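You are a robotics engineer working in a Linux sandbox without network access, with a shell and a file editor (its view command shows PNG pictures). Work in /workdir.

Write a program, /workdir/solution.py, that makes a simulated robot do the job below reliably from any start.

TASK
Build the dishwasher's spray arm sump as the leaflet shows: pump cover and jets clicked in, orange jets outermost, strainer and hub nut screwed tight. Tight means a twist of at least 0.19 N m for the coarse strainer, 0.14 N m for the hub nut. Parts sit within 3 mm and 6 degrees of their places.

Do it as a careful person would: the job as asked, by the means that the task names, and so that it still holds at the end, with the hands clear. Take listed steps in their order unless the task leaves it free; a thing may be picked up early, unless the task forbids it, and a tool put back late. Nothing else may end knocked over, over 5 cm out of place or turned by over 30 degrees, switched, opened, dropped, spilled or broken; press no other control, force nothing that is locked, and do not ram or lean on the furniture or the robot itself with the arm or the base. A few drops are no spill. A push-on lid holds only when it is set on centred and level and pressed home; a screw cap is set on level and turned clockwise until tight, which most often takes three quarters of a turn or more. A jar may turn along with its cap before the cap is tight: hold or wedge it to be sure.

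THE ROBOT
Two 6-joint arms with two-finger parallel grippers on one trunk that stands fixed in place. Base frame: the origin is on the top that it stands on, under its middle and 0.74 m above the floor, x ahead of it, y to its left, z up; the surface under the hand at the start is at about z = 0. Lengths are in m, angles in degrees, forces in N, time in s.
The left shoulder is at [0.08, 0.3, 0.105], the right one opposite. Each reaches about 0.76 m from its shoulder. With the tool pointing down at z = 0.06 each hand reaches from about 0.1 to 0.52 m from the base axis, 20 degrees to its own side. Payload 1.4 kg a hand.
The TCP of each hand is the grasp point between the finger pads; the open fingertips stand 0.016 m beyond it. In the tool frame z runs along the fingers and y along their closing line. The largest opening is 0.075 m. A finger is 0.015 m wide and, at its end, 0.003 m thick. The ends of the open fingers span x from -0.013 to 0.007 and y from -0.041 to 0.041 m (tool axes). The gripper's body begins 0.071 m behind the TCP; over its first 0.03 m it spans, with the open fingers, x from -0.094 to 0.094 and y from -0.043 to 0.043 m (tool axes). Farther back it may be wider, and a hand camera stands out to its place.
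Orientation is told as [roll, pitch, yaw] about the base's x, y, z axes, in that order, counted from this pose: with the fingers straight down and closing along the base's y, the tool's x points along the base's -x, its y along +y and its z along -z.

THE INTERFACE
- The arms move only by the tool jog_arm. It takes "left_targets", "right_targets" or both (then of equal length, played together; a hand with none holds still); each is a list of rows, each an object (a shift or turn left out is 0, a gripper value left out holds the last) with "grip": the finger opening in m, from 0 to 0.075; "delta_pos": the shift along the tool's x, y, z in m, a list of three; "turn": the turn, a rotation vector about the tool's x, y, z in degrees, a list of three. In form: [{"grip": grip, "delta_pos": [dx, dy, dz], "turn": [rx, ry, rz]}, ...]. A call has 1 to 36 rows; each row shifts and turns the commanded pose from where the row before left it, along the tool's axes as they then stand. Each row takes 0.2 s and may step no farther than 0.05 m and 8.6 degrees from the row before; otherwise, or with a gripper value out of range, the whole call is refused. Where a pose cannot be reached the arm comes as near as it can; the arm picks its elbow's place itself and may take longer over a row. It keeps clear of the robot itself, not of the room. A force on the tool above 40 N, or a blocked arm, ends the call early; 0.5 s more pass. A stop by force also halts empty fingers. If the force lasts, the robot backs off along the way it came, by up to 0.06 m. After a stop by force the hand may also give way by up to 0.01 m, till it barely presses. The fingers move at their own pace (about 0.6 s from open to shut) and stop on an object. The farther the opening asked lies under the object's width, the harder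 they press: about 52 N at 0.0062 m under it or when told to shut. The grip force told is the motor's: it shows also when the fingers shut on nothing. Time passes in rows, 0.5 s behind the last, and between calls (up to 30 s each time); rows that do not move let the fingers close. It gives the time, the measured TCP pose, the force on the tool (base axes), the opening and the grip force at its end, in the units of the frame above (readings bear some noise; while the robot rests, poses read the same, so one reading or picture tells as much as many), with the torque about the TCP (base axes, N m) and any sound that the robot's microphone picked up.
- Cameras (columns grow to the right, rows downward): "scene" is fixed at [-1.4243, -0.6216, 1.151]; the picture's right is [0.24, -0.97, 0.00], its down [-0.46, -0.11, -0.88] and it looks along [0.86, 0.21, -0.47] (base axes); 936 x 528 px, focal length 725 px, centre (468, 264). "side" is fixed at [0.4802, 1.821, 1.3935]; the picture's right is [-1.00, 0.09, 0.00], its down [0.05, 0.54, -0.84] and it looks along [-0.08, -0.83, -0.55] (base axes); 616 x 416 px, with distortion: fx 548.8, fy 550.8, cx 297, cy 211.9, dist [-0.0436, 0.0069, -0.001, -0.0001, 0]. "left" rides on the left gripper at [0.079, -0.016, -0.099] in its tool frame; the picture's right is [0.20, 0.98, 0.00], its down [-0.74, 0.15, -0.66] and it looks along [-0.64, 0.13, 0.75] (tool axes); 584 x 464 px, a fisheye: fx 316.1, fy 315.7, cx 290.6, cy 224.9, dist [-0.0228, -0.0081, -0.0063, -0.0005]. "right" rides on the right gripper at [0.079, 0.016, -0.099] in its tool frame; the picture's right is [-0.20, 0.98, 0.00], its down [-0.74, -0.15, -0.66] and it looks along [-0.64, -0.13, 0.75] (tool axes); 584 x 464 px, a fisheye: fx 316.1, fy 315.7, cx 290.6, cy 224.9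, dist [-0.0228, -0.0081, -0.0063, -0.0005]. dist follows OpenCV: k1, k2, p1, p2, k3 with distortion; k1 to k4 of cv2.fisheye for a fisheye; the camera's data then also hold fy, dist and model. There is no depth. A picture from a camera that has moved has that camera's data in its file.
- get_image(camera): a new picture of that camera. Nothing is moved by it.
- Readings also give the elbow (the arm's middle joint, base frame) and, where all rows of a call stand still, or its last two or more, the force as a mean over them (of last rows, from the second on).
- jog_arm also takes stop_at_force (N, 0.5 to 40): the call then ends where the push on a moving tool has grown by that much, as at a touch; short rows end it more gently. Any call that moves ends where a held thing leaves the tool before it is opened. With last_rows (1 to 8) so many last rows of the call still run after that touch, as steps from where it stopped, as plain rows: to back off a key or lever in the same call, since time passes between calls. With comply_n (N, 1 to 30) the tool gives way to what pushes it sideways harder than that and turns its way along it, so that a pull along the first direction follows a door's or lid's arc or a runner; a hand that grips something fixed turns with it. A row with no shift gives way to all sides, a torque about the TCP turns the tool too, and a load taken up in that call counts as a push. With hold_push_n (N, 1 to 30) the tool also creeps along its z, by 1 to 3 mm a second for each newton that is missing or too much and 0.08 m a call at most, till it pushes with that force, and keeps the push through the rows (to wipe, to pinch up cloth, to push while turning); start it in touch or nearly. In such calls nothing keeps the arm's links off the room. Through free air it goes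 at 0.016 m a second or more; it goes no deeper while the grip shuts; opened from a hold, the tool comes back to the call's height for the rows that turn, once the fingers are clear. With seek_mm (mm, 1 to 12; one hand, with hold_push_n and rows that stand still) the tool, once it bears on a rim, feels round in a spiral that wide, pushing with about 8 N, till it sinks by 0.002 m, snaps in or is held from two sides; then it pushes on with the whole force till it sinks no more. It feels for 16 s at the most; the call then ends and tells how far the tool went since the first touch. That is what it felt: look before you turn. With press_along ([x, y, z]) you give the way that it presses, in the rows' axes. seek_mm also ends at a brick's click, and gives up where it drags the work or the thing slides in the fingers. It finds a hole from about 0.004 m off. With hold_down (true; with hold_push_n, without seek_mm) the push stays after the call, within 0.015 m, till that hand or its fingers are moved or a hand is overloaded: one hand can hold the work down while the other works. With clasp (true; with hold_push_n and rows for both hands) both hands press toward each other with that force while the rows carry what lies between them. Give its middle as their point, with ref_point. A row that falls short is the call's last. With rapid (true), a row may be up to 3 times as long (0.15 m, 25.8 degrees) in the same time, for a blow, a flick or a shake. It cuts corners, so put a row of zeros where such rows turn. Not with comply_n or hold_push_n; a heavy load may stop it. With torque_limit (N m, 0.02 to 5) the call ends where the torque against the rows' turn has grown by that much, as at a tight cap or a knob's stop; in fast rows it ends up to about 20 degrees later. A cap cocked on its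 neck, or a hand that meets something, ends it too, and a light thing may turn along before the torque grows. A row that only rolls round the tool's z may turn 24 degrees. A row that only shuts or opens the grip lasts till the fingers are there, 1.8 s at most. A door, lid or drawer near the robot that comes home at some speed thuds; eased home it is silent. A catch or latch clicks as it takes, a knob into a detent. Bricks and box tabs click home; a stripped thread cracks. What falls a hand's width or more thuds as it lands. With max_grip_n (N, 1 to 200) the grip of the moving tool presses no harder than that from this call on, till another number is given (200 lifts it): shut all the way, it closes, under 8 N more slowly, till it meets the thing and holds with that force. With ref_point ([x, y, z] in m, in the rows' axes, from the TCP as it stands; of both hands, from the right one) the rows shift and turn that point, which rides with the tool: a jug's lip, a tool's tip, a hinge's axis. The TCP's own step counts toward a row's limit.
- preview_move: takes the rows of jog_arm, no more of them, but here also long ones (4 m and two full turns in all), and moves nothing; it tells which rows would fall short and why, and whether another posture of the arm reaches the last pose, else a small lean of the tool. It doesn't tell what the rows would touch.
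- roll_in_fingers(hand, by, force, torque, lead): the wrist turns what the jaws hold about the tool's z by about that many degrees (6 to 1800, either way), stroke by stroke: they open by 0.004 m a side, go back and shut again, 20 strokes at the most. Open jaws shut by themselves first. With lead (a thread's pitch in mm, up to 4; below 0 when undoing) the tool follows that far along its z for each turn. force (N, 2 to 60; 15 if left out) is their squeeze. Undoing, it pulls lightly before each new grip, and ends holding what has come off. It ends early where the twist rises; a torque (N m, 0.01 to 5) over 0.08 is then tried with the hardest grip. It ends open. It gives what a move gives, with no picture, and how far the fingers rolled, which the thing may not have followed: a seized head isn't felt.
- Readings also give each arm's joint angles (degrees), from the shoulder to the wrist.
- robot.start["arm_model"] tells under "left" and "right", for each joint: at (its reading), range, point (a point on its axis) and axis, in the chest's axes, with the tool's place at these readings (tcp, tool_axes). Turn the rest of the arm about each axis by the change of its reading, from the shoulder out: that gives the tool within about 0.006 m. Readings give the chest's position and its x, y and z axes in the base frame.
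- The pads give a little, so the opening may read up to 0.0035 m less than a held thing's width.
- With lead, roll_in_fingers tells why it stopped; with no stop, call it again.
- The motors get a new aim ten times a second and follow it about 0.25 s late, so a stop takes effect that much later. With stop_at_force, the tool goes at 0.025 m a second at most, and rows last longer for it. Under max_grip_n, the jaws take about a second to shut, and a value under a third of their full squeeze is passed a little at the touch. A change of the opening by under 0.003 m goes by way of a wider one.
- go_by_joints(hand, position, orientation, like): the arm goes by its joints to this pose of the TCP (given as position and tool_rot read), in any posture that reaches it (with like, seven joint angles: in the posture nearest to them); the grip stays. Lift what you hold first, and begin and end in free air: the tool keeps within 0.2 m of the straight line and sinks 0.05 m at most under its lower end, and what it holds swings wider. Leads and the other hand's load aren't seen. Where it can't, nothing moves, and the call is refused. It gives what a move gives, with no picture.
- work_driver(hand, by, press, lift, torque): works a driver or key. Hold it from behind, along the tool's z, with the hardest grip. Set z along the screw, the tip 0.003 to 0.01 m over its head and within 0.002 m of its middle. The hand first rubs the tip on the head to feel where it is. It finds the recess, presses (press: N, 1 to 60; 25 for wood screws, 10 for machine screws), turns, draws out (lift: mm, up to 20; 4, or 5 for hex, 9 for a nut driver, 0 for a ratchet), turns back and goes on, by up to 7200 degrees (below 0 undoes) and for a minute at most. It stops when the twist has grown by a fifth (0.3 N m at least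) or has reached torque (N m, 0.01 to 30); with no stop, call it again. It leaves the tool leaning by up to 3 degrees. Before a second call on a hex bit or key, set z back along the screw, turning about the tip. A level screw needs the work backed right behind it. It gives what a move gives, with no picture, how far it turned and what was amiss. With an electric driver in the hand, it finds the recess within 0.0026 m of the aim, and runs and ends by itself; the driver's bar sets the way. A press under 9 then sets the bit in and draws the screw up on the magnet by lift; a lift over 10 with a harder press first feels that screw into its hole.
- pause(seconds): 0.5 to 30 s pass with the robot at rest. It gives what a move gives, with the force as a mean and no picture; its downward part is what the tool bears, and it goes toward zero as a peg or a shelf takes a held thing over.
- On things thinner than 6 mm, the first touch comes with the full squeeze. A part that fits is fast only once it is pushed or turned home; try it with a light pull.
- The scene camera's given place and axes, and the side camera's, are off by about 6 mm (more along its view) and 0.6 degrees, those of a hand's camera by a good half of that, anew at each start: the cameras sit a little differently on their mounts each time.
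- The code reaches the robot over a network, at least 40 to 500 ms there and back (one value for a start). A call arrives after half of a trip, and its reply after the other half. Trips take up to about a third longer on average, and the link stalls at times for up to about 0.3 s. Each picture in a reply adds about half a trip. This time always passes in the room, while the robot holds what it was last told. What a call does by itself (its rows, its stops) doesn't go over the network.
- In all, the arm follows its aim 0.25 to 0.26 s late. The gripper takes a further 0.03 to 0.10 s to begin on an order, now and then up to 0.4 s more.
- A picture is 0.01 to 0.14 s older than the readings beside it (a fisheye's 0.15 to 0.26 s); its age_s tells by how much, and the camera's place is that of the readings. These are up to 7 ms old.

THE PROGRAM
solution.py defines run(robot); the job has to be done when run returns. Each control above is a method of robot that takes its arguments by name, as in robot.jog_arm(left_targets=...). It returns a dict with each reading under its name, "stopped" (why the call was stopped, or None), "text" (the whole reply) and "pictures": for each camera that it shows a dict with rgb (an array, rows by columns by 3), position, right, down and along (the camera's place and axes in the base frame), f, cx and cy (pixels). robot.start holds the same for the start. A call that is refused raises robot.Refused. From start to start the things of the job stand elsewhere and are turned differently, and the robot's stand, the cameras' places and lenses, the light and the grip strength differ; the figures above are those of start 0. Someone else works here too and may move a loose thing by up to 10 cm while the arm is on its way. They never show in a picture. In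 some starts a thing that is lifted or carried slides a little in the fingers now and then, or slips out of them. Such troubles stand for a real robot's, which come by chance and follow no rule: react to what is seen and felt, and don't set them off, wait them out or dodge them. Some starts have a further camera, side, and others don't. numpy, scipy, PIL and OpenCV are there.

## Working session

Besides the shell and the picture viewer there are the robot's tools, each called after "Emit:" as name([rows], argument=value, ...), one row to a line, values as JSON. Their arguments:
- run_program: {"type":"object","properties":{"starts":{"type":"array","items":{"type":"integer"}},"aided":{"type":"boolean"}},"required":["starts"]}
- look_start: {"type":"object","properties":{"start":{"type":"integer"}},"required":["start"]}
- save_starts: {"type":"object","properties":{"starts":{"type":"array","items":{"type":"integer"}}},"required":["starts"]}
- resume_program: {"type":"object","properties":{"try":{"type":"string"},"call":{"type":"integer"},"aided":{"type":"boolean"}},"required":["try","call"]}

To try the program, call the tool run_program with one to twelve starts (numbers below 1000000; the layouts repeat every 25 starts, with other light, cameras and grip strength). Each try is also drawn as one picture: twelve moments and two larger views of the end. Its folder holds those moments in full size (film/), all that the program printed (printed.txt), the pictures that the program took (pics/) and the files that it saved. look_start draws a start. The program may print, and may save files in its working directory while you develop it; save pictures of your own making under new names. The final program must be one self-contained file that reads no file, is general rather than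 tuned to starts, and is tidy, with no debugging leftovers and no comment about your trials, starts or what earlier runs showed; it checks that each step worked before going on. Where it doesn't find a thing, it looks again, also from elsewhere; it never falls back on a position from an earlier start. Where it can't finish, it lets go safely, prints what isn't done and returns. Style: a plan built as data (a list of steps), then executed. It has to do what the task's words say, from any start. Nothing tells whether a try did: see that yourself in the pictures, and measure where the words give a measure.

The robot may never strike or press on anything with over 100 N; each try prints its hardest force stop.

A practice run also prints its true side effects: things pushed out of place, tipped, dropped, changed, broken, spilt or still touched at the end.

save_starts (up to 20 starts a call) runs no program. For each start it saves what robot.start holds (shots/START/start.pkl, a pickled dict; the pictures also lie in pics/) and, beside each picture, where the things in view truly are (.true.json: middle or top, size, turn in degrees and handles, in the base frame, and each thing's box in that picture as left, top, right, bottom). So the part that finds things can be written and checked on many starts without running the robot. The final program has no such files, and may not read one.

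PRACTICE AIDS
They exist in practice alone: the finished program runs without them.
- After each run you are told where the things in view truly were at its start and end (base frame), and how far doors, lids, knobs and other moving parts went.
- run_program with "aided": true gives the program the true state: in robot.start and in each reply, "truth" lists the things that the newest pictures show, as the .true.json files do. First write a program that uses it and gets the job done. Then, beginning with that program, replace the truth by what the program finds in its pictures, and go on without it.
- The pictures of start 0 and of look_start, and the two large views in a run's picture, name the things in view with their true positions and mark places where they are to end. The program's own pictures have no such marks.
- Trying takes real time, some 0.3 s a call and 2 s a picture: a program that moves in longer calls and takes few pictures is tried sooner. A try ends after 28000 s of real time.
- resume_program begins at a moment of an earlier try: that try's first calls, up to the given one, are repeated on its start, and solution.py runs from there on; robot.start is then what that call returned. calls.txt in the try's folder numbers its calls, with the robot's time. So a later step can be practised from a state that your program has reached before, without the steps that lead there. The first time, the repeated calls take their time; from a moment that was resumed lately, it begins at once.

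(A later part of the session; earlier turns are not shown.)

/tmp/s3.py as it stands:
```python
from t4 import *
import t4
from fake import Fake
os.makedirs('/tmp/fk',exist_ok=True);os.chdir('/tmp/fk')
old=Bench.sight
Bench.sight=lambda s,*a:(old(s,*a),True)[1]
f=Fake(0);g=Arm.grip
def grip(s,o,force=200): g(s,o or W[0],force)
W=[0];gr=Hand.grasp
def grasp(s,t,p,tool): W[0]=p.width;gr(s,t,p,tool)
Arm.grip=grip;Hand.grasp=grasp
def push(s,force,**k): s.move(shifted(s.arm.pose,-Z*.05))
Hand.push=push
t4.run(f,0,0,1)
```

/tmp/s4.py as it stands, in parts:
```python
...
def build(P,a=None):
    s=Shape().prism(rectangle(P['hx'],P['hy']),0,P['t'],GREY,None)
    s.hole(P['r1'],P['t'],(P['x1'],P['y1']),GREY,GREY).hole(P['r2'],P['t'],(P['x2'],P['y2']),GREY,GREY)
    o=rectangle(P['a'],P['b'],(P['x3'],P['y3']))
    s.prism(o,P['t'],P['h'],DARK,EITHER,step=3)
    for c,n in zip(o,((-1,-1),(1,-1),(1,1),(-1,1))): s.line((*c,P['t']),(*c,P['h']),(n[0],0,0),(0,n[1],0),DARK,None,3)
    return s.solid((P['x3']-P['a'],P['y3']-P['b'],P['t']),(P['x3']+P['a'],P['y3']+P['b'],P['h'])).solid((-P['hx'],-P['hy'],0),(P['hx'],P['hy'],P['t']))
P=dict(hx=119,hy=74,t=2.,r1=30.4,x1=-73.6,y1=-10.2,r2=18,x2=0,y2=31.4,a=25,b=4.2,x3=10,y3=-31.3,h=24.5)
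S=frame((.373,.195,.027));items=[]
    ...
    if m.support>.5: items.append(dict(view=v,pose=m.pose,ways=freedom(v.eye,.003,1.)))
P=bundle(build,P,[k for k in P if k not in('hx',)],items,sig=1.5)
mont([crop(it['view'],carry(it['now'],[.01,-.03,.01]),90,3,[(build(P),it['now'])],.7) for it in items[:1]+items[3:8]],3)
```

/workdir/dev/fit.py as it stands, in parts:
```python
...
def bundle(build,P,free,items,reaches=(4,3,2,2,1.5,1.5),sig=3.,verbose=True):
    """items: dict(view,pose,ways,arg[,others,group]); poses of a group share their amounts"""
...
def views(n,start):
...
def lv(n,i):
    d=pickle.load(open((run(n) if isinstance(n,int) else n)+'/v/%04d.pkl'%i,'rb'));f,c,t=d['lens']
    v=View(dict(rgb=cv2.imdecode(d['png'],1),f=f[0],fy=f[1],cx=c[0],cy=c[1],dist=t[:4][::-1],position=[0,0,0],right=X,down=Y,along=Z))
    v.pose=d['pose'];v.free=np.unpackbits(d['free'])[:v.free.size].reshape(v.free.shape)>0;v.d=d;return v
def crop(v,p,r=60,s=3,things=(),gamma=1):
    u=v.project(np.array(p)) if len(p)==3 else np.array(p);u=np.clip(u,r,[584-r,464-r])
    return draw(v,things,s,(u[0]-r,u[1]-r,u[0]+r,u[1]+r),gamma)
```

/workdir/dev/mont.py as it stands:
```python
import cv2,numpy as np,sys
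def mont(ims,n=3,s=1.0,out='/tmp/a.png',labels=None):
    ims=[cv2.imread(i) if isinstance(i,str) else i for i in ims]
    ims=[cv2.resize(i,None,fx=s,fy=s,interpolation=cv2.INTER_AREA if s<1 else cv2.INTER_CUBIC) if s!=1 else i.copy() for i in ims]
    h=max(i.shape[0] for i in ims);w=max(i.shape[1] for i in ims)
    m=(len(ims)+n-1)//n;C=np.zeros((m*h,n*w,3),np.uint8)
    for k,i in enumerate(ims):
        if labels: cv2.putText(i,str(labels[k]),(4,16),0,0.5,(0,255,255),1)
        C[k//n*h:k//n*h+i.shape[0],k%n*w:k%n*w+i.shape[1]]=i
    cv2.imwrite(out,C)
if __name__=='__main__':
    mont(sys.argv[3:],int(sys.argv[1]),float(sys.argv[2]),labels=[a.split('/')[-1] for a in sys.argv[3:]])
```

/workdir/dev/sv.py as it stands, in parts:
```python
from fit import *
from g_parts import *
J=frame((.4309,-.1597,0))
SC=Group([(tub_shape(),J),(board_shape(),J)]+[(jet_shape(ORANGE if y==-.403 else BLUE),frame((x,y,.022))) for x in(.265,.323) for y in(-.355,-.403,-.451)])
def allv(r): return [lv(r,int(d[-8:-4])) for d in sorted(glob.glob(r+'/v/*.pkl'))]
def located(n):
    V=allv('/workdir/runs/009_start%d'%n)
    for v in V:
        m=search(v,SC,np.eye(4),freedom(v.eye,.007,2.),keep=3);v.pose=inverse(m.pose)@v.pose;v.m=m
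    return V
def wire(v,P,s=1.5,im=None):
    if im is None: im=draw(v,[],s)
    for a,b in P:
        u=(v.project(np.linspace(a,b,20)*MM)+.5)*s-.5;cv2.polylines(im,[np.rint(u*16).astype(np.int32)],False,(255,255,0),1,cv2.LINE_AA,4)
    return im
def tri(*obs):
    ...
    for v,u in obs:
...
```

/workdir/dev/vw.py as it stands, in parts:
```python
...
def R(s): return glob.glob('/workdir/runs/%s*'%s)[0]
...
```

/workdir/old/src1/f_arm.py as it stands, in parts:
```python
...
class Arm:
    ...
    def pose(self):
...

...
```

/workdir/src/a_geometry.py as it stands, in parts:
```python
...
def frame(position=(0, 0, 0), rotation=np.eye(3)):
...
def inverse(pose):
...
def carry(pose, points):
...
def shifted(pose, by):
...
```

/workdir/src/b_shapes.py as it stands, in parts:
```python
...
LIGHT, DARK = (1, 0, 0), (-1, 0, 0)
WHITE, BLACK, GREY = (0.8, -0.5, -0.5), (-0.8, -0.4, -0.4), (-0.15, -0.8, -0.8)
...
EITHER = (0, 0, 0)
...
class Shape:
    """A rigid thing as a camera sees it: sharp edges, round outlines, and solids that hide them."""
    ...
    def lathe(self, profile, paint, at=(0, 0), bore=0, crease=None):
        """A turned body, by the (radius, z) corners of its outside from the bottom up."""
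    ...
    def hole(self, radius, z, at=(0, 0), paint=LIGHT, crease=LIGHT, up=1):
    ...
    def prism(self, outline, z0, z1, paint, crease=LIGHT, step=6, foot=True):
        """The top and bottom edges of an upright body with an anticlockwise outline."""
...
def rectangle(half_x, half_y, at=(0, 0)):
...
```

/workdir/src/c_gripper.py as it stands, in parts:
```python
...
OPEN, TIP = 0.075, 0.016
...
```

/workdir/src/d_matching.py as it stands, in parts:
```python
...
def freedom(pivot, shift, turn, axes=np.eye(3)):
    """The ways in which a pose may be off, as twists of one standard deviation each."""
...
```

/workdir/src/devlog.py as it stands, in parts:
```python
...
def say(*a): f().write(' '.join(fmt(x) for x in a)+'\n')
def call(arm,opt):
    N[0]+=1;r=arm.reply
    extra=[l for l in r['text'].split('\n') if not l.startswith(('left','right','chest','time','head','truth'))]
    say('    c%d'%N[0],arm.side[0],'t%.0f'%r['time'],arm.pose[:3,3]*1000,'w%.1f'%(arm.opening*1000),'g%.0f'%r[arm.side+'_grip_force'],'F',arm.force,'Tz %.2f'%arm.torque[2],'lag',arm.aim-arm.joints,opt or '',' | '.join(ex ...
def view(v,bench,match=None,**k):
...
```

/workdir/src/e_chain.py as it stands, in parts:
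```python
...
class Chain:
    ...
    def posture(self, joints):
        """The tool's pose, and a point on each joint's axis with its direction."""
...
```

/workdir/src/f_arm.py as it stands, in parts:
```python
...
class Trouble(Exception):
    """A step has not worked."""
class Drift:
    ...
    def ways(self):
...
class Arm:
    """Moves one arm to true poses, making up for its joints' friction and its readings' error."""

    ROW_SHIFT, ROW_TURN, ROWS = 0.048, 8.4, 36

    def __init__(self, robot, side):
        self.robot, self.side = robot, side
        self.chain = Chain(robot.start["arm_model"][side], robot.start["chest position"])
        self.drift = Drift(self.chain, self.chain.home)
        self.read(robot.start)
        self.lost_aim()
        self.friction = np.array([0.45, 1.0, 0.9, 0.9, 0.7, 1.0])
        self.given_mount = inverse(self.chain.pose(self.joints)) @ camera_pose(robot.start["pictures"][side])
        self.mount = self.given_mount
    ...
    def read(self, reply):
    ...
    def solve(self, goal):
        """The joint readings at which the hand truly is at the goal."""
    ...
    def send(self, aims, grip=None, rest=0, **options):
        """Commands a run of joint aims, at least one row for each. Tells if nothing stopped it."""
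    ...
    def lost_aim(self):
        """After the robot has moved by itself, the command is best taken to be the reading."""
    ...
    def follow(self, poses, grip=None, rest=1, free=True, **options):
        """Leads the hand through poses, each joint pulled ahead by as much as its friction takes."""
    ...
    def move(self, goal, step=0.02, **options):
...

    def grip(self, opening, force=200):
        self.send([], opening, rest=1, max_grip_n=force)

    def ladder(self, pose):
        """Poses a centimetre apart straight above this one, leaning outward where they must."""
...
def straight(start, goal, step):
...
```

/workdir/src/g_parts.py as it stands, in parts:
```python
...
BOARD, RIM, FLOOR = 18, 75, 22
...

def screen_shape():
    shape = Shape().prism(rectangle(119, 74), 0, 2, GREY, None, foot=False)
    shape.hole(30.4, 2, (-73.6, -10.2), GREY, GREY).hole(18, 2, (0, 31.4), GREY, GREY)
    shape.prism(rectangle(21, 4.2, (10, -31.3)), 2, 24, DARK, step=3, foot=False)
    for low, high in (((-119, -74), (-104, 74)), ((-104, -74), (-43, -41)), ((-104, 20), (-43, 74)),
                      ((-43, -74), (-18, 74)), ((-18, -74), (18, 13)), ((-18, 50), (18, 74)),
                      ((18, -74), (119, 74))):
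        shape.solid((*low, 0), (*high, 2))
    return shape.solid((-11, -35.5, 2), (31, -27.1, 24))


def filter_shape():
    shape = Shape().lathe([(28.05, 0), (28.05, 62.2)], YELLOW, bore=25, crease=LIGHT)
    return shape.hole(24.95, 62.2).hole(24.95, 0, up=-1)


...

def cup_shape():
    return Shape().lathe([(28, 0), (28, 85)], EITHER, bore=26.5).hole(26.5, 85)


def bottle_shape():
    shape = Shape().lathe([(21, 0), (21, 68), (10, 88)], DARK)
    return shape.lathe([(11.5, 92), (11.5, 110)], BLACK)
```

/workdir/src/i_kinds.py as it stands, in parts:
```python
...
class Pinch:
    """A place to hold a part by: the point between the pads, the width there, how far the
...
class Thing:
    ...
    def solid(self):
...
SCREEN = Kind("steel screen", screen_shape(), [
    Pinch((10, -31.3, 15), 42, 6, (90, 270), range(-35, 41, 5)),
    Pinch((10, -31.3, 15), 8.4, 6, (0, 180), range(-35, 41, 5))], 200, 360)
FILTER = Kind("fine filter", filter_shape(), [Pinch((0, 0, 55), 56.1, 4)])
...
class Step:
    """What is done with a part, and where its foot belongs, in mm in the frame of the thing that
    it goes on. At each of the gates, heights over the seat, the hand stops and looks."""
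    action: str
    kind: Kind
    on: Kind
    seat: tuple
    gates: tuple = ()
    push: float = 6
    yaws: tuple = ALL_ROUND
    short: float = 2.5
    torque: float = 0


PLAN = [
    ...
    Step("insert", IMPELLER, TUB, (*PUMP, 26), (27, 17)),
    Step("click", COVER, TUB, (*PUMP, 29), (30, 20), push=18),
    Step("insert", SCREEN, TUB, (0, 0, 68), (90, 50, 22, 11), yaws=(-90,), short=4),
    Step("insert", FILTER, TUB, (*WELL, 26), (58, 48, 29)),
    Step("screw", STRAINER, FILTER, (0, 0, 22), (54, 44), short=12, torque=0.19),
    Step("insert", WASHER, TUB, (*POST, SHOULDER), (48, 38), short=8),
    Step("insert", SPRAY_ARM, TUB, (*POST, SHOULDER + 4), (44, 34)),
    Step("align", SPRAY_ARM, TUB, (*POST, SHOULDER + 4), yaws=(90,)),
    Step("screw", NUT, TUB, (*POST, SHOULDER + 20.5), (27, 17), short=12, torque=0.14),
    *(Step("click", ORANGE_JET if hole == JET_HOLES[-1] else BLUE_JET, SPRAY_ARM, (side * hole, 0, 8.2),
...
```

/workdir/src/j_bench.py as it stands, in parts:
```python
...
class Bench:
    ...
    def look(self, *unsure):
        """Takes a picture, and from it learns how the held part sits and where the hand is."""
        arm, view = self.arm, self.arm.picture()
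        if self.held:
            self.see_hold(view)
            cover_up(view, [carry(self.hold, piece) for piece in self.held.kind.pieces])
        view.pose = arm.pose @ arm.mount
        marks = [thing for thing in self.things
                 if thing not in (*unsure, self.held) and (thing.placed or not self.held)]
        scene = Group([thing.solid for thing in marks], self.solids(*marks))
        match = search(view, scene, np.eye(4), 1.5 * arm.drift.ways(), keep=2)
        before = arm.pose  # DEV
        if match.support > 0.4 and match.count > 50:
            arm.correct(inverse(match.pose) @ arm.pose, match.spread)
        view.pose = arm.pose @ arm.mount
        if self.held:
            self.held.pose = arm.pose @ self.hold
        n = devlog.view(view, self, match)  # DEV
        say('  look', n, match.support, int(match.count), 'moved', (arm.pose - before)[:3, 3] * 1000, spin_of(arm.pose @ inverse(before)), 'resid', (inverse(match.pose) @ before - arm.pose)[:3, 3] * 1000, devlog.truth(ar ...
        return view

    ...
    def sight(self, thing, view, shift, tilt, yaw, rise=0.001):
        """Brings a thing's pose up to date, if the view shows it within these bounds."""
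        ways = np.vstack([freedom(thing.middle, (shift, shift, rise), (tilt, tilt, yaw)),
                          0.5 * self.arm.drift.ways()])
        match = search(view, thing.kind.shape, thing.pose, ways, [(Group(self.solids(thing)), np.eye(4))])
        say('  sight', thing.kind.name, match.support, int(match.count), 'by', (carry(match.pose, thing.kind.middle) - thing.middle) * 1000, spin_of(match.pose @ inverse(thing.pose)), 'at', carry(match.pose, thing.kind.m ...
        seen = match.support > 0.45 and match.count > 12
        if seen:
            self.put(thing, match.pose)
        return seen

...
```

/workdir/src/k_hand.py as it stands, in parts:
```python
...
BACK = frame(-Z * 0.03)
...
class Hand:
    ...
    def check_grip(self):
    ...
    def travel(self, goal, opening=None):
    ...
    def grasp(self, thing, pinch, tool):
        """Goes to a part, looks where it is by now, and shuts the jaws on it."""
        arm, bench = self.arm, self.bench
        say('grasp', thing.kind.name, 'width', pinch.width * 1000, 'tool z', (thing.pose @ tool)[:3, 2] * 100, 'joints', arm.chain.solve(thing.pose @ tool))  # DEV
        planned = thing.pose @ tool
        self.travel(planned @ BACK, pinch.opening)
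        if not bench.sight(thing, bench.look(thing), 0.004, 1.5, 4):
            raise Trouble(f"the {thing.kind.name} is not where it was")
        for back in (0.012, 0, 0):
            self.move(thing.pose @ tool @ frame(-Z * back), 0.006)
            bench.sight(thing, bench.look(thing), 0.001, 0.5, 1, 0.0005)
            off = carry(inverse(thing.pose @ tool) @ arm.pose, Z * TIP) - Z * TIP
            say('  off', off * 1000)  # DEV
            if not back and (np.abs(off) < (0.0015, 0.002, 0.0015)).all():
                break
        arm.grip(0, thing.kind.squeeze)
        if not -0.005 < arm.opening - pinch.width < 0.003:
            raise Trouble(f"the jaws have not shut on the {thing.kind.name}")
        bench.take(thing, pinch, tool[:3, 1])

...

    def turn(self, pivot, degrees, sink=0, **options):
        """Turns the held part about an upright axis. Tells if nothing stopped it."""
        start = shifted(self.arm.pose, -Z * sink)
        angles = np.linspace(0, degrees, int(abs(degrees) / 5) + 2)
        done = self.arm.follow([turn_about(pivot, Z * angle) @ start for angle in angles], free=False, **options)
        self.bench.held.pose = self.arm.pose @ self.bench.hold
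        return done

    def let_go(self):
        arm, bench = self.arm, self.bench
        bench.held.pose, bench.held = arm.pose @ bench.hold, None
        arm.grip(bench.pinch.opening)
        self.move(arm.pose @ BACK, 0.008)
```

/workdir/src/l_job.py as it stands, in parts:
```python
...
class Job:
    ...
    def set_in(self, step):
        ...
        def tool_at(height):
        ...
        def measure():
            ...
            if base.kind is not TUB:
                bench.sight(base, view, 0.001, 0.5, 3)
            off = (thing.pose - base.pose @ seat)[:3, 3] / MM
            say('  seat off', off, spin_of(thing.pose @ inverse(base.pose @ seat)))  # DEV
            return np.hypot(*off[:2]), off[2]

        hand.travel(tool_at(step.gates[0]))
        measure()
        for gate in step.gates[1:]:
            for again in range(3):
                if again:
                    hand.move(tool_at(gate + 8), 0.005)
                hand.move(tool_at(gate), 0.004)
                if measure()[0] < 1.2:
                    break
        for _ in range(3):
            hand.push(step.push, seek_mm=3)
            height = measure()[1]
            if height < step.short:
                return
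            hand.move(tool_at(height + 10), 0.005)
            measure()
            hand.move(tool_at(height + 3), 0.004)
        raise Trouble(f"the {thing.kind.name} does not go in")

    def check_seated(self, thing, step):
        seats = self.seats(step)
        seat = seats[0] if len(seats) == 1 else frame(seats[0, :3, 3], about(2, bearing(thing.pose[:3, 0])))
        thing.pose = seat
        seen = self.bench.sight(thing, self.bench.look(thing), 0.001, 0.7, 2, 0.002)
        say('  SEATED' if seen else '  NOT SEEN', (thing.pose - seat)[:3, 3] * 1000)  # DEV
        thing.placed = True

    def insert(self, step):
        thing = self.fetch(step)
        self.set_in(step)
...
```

View /tmp/a.png

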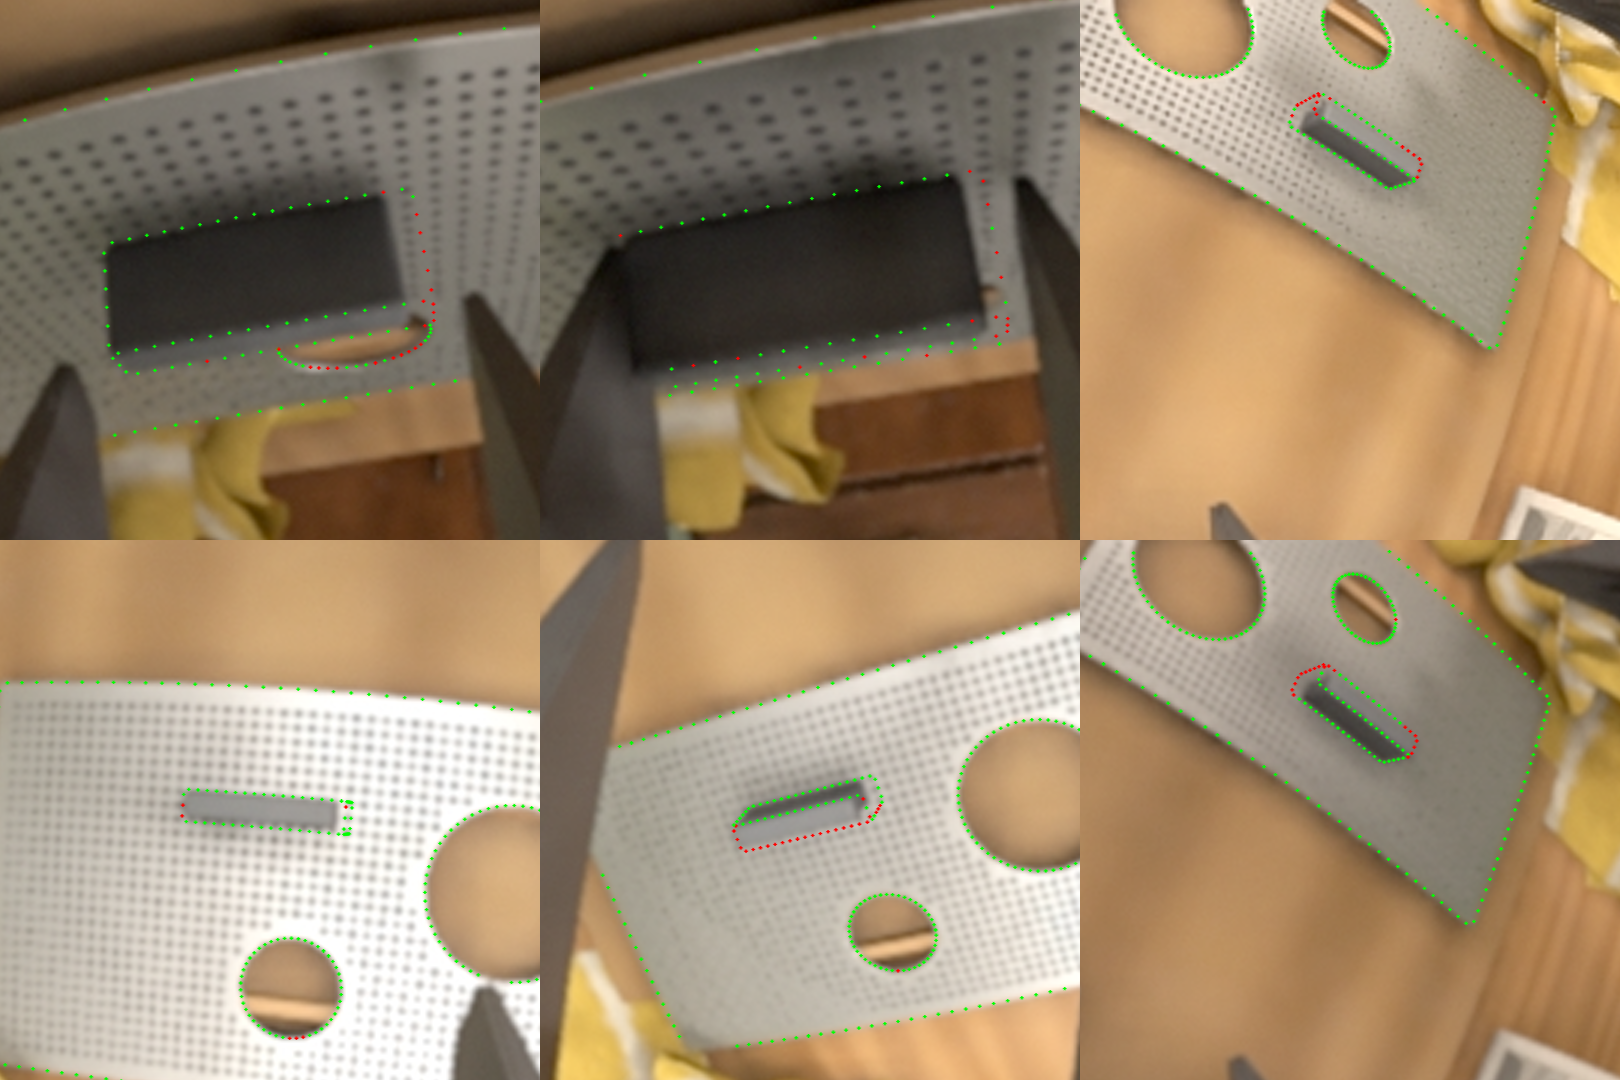

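```bash
cd /workdir && sed -i "s/0,P\['t'\],GREY,None)/0,P['t'],GREY,GREY,foot=False)/; s/t=2\.,/t=3.,/; s/a=25,b=4.2,x3=10,y3=-31.3,h=24.5/a=25,b=5,x3=13,y3=-30.3,h=24.5/; s/not in('hx',)/not in('hx','t')/; s/P=bundle(build,P,\(.*\),sig=1.5)/P=bundle(build,P,\1,(2,2,1.5,1.5),sig=1.5)/; s/^mont.*//" /tmp/s4.py && dev/py /tmp/s4.py
cat > /tmp/s5.py <<'E'
from vw import *
from sv import allv,SC,located
def build(P,a=None):
    if a=='cup': return Shape().lathe([(P['c'],0),(P['c'],P['ch'])],EITHER,bore=P['ci']).hole(P['ci'],P['ch'])
    s=Shape().lathe([(P['r'],0),(P['r'],P['h1'])],EITHER).lathe([(P['r'],P['h1']),(P['r']*.8,P['h1']+11),(P['r2'],P['h2'])],DARK)
    return s.lathe([(P['r2'],P['h2']),(P['r2'],P['h3'])],BLACK).lathe([(P['r3'],P['h3']),(P['r3'],P['h4'])],BLACK)
P=dict(c=27.5,ch=85,ci=26,r=20,h1=76,r2=10.5,h2=94,h3=108,r3=6.5,h4=118)
items=[]
for n in(26,29,33):
    for v in located(n)[:3]:
        items.append(dict(view=v,pose=frame((.338,-.615,0)),ways=freedom(np.zeros(3),(.002,.002,0),0),arg='b'))
        items.append(dict(view=v,pose=frame((.253,-.61,0)),ways=freedom(np.zeros(3),(.002,.002,0),0),arg='cup'))
v=lv(R('010_start25'),31);items.append(dict(view=v,pose=frame((.338,-.615,0)),ways=freedom(v.eye,.003,.7),arg='b'))
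P=bundle(build,P,list(P),items,(5,4,3,2,1.5,1.5),sig=2)
mont([crop(it['view'],carry(it['now'],[.0,0,.06]),100,2.2,[(build(P,it['arg']),it['now'])],.7) for it in items[:2]+items[4:6]+items[8:9]+items[-1:]],3)
E
dev/py /tmp/s5.py
```

```text
0.8 224; 0.82 227; 0.74 183; 0.75 178; 0.91 203; 0.94 258; 0.92 222; 0.9 223; 0.92 260; 0.92 207; 0.9 212; 0.92 268; 0.94 227; 0.88 207; 0.92 269; 0.93 198; 0.9 252; 0.94 279; 0.92 205; hy=73.98(0.08) r1=30.46(0.06) x1=-73.86(0.11) y1=-10.24(0.11) r2=18.00(0.07) x2=-0.14(0.13) y2=31.56(0.12) a=24.39(0.08) b=5.26(0.06) x3=13.25(0.16) y3=-30.33(0.11) h=24.40(0.09)
support [0.81, 0.82, 0.74, 0.72, 0.92, 0.95, 0.93, 0.92, 0.95, 0.92, 0.92, 0.96, 0.95, 0.89, 0.95, 0.94, 0.92, 0.96, 0.93]
c=26.26(0.11) ch=84.94(0.58) ci=26.04(0.09) r=20.98(0.07) h1=73.42(0.29) r2=11.46(0.10) h2=93.25(0.34) h3=106.78(0.36) r3=6.55(0.24) h4=116.34(0.45)
support [0.75, 0.8, 0.74, 0.76, 0.74, 0.83, 0.65, 0.69, 0.75, 0.66, 0.74, 0.68, 0.72, 0.74, 0.79, 0.68, 0.78, 0.58, 0.69]
```

View /tmp/a.png

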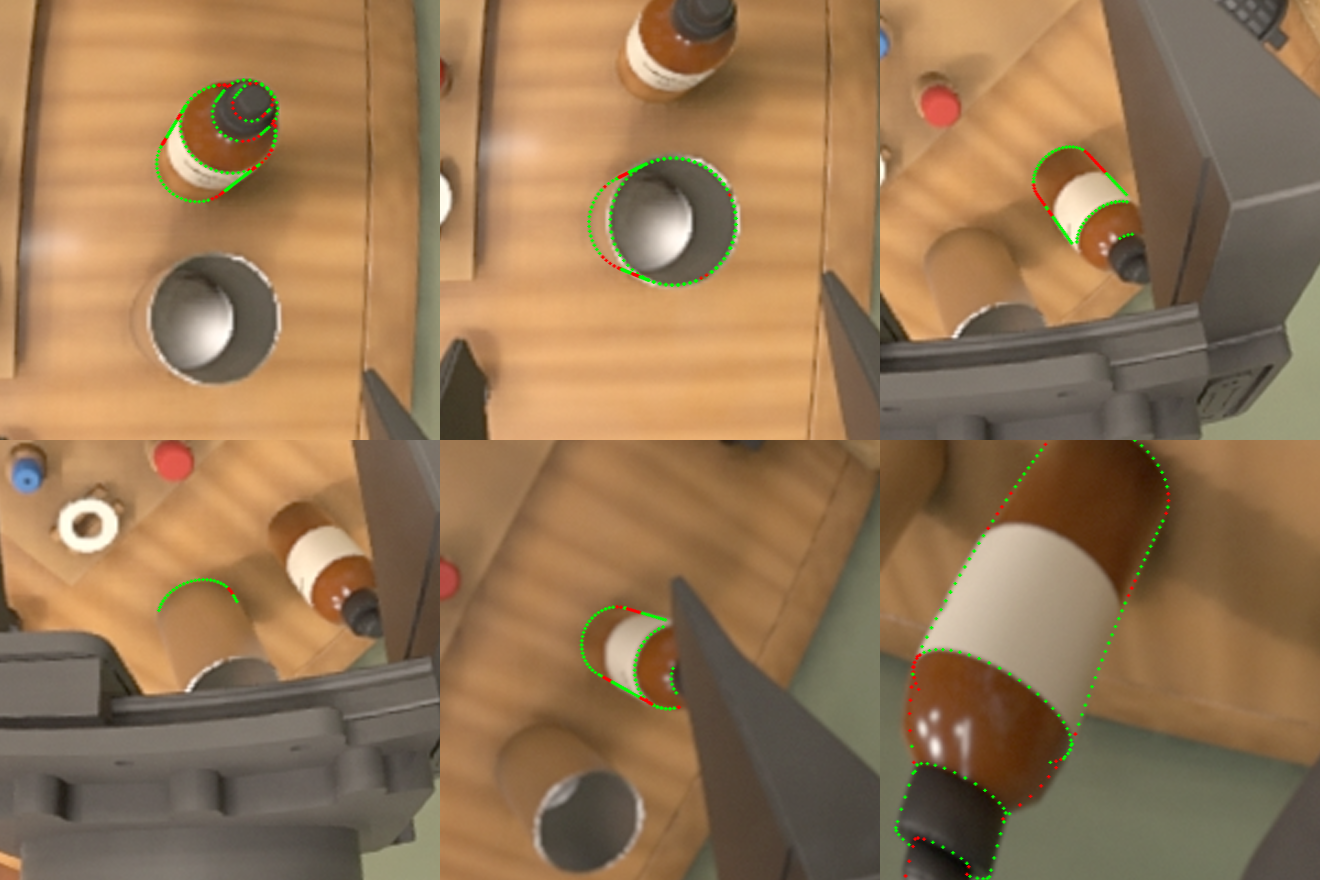

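```bash
cd /workdir
python - <<'E'
import re
def sub(f,a,b):
    s=open(f).read();assert a in s,(f,a);open(f,'w').write(s.replace(a,b))
f='src/g_parts.py';s=open(f).read()
i,j=s.index('def screen_shape'),s.index('def filter_shape')
s=s[:i]+'''def screen_shape():
    shape = Shape().prism(rectangle(119, 74), 0, 3, GREY, GREY, foot=False)
    shape.hole(30.45, 3, (-73.9, -10.2), GREY, GREY).hole(18, 3, (0, 31.5), GREY, GREY)
    shape.prism(rectangle(24.7, 5.2, (13.2, -30.3)), 3, 24.5, DARK, EITHER, step=3)
    for low, high in (((-119, -74), (-104, 74)), ((-104, -74), (-43, -41)), ((-104, 20), (-43, 74)),
                      ((-43, -74), (-18, 74)), ((-18, -74), (18, 13)), ((-18, 50), (18, 74)),
                      ((18, -74), (119, 74))):
        shape.solid((*low, 0), (*high, 3))
    return shape.solid((-11.5, -35.5, 3), (37.9, -25.1, 24.5))


'''+s[j:]
i=s.index('def cup_shape')
s=s[:i]+'''def cup_shape():
    shape = Shape().lathe([(27.5, 0), (27.5, 85)], EITHER, bore=26, crease=LIGHT)
    return shape.hole(26, 85)


def bottle_shape():
    shape = Shape().lathe([(21, 0), (21, 80), (17, 88), (11.5, 93)], EITHER)
    return shape.lathe([(11.5, 93), (11.5, 107), (7, 107), (7, 117)], BLACK)
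'''
open(f,'w').write(s)
sub('src/i_kinds.py','Pinch((10, -31.3, 15), 42, 6,','Pinch((13.2, -30.3, 16), 50, 6,')
sub('src/i_kinds.py','Pinch((10, -31.3, 15), 8.4, 6,','Pinch((13.2, -30.3, 16), 10, 6,')
sub('src/i_kinds.py','(30, 20), push=18','(28, 16), push=18')
sub('src/j_bench.py','''                 if thing not in (*unsure, self.held) and (thing.placed or not self.held)]''',
'''                 if thing not in (*unsure, self.held) and (thing.placed or thing.kind.pinches and not self.held)]''')
sub('src/j_bench.py','match.support > 0.4 and match.count > 50','match.support > 0.5 and match.count > 40')
sub('src/j_bench.py','0.5 * self.arm.drift.ways()','self.arm.drift.ways()')
sub('src/f_arm.py','''    def grip(self,''','''    def lean_on(self, point, force):
        """Pulls each joint as far past its aim as a force through this point bends it."""
        _, points, axes = self.chain.posture(self.joints)
        bent = (np.cross(point - points, force) * axes).sum(1) * self.GIVE
        return self.send(np.linspace(self.aim, self.aim + bent, 7)[1:], rest=2)

    def ease(self):
        """Takes the aim back to where the joints stand, so that the hand presses on nothing."""
        self.send(np.linspace(self.aim, self.joints, 3)[1:])
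        self.way = np.zeros(6)

    def grip(self,''')
sub('src/f_arm.py','''ROWS = 0.048, 8.4, 36
''','''ROWS = 0.048, 8.4, 36
    GIVE = np.degrees(1 / np.array([80, 80, 80, 10, 10, 10]))
''')
sub('src/devlog.py',''''Tz %.2f'%arm.torque[2],'lag',arm.aim-arm.joints,opt or '',''',''''T[%.2f %.2f %.2f]'%tuple(arm.torque),'lag',arm.aim-arm.joints,{k:v for k,v in opt.items() if k!='press_along'} or '',''')
f='src/k_hand.py';s=open(f).read()
i,j=s.index('        planned = thing.pose @ tool'),s.index("        arm.grip(0, thing.kind.squeeze)")
s=s[:i]+'''        ladder = arm.ladder(thing.pose @ tool @ BACK)
        self.travel(ladder[min(len(ladder) - 1, 6)], pinch.opening)
        if not bench.sight(thing, bench.look(thing), 0.004, 1.5, 4):
            raise Trouble(f"the {thing.kind.name} is not where it was")
        self.move(thing.pose @ tool @ frame(-Z * 0.018), 0.015)
        if not bench.sight(thing, bench.look(thing), 0.002, 1, 2):
            raise Trouble(f"the {thing.kind.name} is not where it was")
        for _ in range(3):
            self.move(thing.pose @ tool, 0.005)
            bench.sight(thing, bench.look(thing), 0.0005, 0.5, 1, 0.0005)
            off = carry(inverse(thing.pose @ tool) @ arm.pose, Z * TIP) - Z * TIP
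            say('  off', off * 1000)  # DEV
            if (np.abs(off) < (0.0018, 0.002, 0.0015)).all():
                break
'''+s[j:]
i,j=s.index('    def push('),s.index('    def turn(')
s=s[:i]+'''    def seek(self, force):
        """Feels round for the hole under the held part, and presses the part into it."""
        arm = self.arm
        down = -arm.pose[2, :3]
        if arm.send([], rest=10, hold_push_n=force, press_along=down.tolist(), seek_mm=3):
            arm.lost_aim()
            if arm.follow(straight(arm.pose, shifted(arm.pose, -Z * 0.005), 0.002), free=False, stop_at_force=1):
                arm.aim = arm.solve(shifted(arm.pose, -Z * 0.012))
        self.check_grip()

'''+s[j:]
s=s.replace('''        arm.grip(bench.pinch.opening)
''','''        arm.ease()
        arm.grip(bench.pinch.opening)
''')
open(f,'w').write(s)
f='src/l_job.py';s=open(f).read()
i,j=s.index("        for gate in step.gates[1:]:"),s.index('''        raise Trouble(f"the {thing.kind.name} does not go in")''')
s=s[:i]+'''        for gate in step.gates[1:]:
            for again in range(2):
                if again:
                    hand.move(tool_at(gate + 8), 0.005)
                hand.move(tool_at(gate), 0.004)
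                if measure()[0] < 1.5:
                    break
        for _ in range(3):
            probe = max(gate - 11, 0)
            hand.move(tool_at(probe), 0.003, free=False)
            lag = (arm.pose - tool_at(probe))[2, 3]
            say('  probe lag', lag * 1000)  # DEV
            if lag > 0.003:
                arm.ease()
                hand.seek(step.push)
            else:
                hand.move(tool_at(step.rest - 3), 0.004, free=False)
                if step.action == "click":
                    arm.lean_on((base.pose @ seat)[:3, 3], -Z * step.push)
            arm.ease()
            gate = measure()[1] + 3
            if gate - 3 < step.short:
                return
            hand.move(tool_at(gate + 8), 0.005)
            measure()
            hand.move(tool_at(gate), 0.004)
'''+s[j:]
open(f,'w').write(s)
sub('src/i_kinds.py','''    torque: float = 0
''','''    torque: float = 0
    rest: float = 0
''')
sub('src/i_kinds.py','short=8)','short=8, rest=7)')
sub('src/i_kinds.py','short=12, torque=0.19','short=12, torque=0.19, rest=3')
sub('src/i_kinds.py','short=12, torque=0.14','short=12, torque=0.14, rest=3')
E
sed -i 's/^def push.*//; s/^Hand.push=push//' /tmp/s3.py; dev/py /tmp/s3.py; tail -12 /tmp/fk/dev.txt | cut -c1-200
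```

```text
  probe lag -2.55
    c23 r t33 [391.5 -163.7 62.4] w19.3 g0 F [0.0 0.0 0.0] T[0.00 0.00 0.00] lag [0.2 -0.2 0.4 -0.3 -0.2 0.2]  
    c24 r t34 [393.0 -163.5 63.0] w19.3 g0 F [0.0 0.0 0.0] T[0.00 0.00 0.00] lag [0.2 -0.2 0.4 -0.3 -0.2 0.2]  
  hold 0.00 0 0 0 centre [-0.7 -0.0 12.8] turn [0.0 0.0 0.0]
  look 25 0.15 73 moved [0.0 0.0 0.0] [0.0 0.0 0.0] resid [-35.8 13.0 15.2] 
  seat off [1.4 0.9 -2.2] [0.2 0.0 -0.3]
    c26 r t35 [394.3 -164.0 63.7] w19.3 g0 F [0.0 0.0 0.0] T[0.00 0.00 0.00] lag [0.2 -0.2 0.4 -0.3 -0.2 0.2]  
    c27 r t36 [394.3 -164.0 63.7] w33.3 g0 F [0.0 0.0 0.0] T[0.00 0.00 0.00] lag [0.2 -0.2 0.4 -0.3 -0.2 0.2] {'max_grip_n': 200} 
    c28 r t37 [398.3 -171.6 97.0] w33.3 g0 F [0.0 0.0 0.0] T[0.00 0.00 0.00] lag [0.3 -0.3 0.5 -0.3 -0.2 0.2]  
  look 29 0.12 89 moved [0.0 0.0 0.0] [0.0 0.0 0.0] resid [-38.7 19.4 -7.5] 
  sight check valve 0.00 0 by [0.0 0.0 0.0] [0.0 0.0 0.0] at [391.2 -162.8 44.8] 
  SEATED [0.0 0.0 0.0]
```

Emit:
run_program(starts=[25,30], aided=true)

```text
start 25: the program ran to its end; ended at 462 s after 220 calls; force stops 0; side effects: coarse basket is still touched; picture: runs/011_start25/film.png
truly, at the start (base frame, m): pump impeller middle [0.449, -0.573, 0.012], turned -71.0 degrees; check valve middle [0.323, -0.5, 0.035], turned -90.0 degrees; steel screen middle [0.373, 0.195, 0.039], turned 0.0 degrees; fine filter middle [0.481, -0.36, 0.049], turned -90.0 degrees; thrust washer middle [0.263, -0.498, 0.028], turned -90.0 degrees; new spray arm middle [0.178, -0.159, 0.008], turned 92.0 degrees; pump cover middle [0.391, -0.345, 0.032], turned -90.0 degrees; coarse strainer middle [0.452, -0.438, 0.049], turned 76.0 degrees; hub nut middle [0.282, -0.263, 0.029], turned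 88.0 degrees; drive jet middle [0.265, -0.403, 0.033], turned -90.0 degrees; wash jet middle [0.323, -0.355, 0.033], turned -90.0 degrees; wash jet middle [0.323, -0.451, 0.033], turned -90.0 degrees; wash jet middle [0.265, -0.355, 0.033], turned -90.0 degrees; wash jet middle [0.265, -0.451, 0.033], turned -90.0 degrees; drive jet middle [0.323, -0.403, 0.033], turned -90.0 degrees; steel brush cup middle [0.253, -0.61, 0.043], turned 0.0 degrees
truly, at the end (base frame, m): steel screen middle [0.434, -0.16, 0.081], turned -91.0 degrees; fine filter middle [0.425, -0.087, 0.057], turned -98.0 degrees; thrust washer middle [0.263, -0.498, 0.028], turned -90.0 degrees; new spray arm middle [0.178, -0.159, 0.008], turned 92.0 degrees; pump cover middle [0.439, -0.228, 0.043], turned -60.0 degrees; coarse strainer middle [0.425, -0.086, 0.08], turned 165.0 degrees; hub nut middle [0.284, -0.263, 0.029], turned 88.0 degrees; wash jet middle [0.324, -0.355, 0.033], turned -90.0 degrees; dishwasher sump middle [0.434, -0.16, 0.083], turned -90.0 degrees; sump board middle [0.376, -0.141, 0.017], turned -90.0 degrees; spray arm sump leaflet middle [0.639, -0.076, 0.133], turned -90.0 degrees; dish towel middle [0.511, 0.314, 0.02], its own corners [[0.379, 0.371, 0.002], [0.47, 0.332, 0.001], [0.645, 0.288, 0.002], [0.507, 0.222, 0.0]], 23% lying open
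trouble coarse strainer the jaws have not shut on the coarse strainer

start 30: the program ran to its end; ended at 309 s after 136 calls; force stops 0; side effects: sump screen is still touched; picture: runs/011_start30/film.png
truly, at the start (base frame, m): pump impeller middle [0.464, -0.564, 0.012], turned -113.0 degrees; check valve middle [0.323, -0.5, 0.035], turned -90.0 degrees; steel screen middle [0.373, 0.195, 0.039], turned 0.0 degrees; fine filter middle [0.481, -0.36, 0.049], turned -90.0 degrees; thrust washer middle [0.263, -0.498, 0.028], turned -90.0 degrees; new spray arm middle [0.292, -0.158, 0.026], turned 86.0 degrees; pump cover middle [0.194, -0.16, 0.014], turned 83.0 degrees; coarse strainer middle [0.436, -0.464, 0.049], turned -24.0 degrees; hub nut middle [0.176, -0.467, 0.011], turned 16.0 degrees; drive jet middle [0.265, -0.403, 0.033], turned -90.0 degrees; wash jet middle [0.323, -0.355, 0.033], turned -90.0 degrees; wash jet middle [0.323, -0.451, 0.033], turned -90.0 degrees; wash jet middle [0.265, -0.355, 0.033], turned -90.0 degrees; wash jet middle [0.265, -0.451, 0.033], turned -90.0 degrees; drive jet middle [0.323, -0.403, 0.033], turned -90.0 degrees; steel brush cup middle [0.253, -0.61, 0.043], turned 0.0 degrees
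truly, at the end (base frame, m): check valve middle [0.395, -0.165, 0.045], turned 149.0 degrees; steel screen middle [0.434, -0.163, 0.086], turned -91.0 degrees; fine filter middle [0.482, -0.362, 0.049], turned -90.0 degrees; thrust washer middle [0.263, -0.498, 0.028], turned -90.0 degrees; new spray arm middle [0.295, -0.158, 0.027], turned 86.0 degrees; pump cover middle [0.439, -0.23, 0.043], turned -165.0 degrees; coarse strainer middle [0.437, -0.465, 0.049], turned -24.0 degrees; hub nut middle [0.176, -0.467, 0.011], turned 16.0 degrees; drive jet middle [0.266, -0.403, 0.033], turned -90.0 degrees; wash jet middle [0.324, -0.355, 0.033], turned -90.0 degrees; wash jet middle [0.324, -0.451, 0.033], turned -90.0 degrees; wash jet middle [0.266, -0.355, 0.033], turned -90.0 degrees; wash jet middle [0.266, -0.451, 0.033], turned -90.0 degrees; drive jet middle [0.324, -0.403, 0.033], turned -90.0 degrees; dishwasher sump middle [0.434, -0.162, 0.083], turned -90.0 degrees; sump board middle [0.376, -0.141, 0.018], turned -90.0 degrees
trouble steel screen the steel screen does not go in
```

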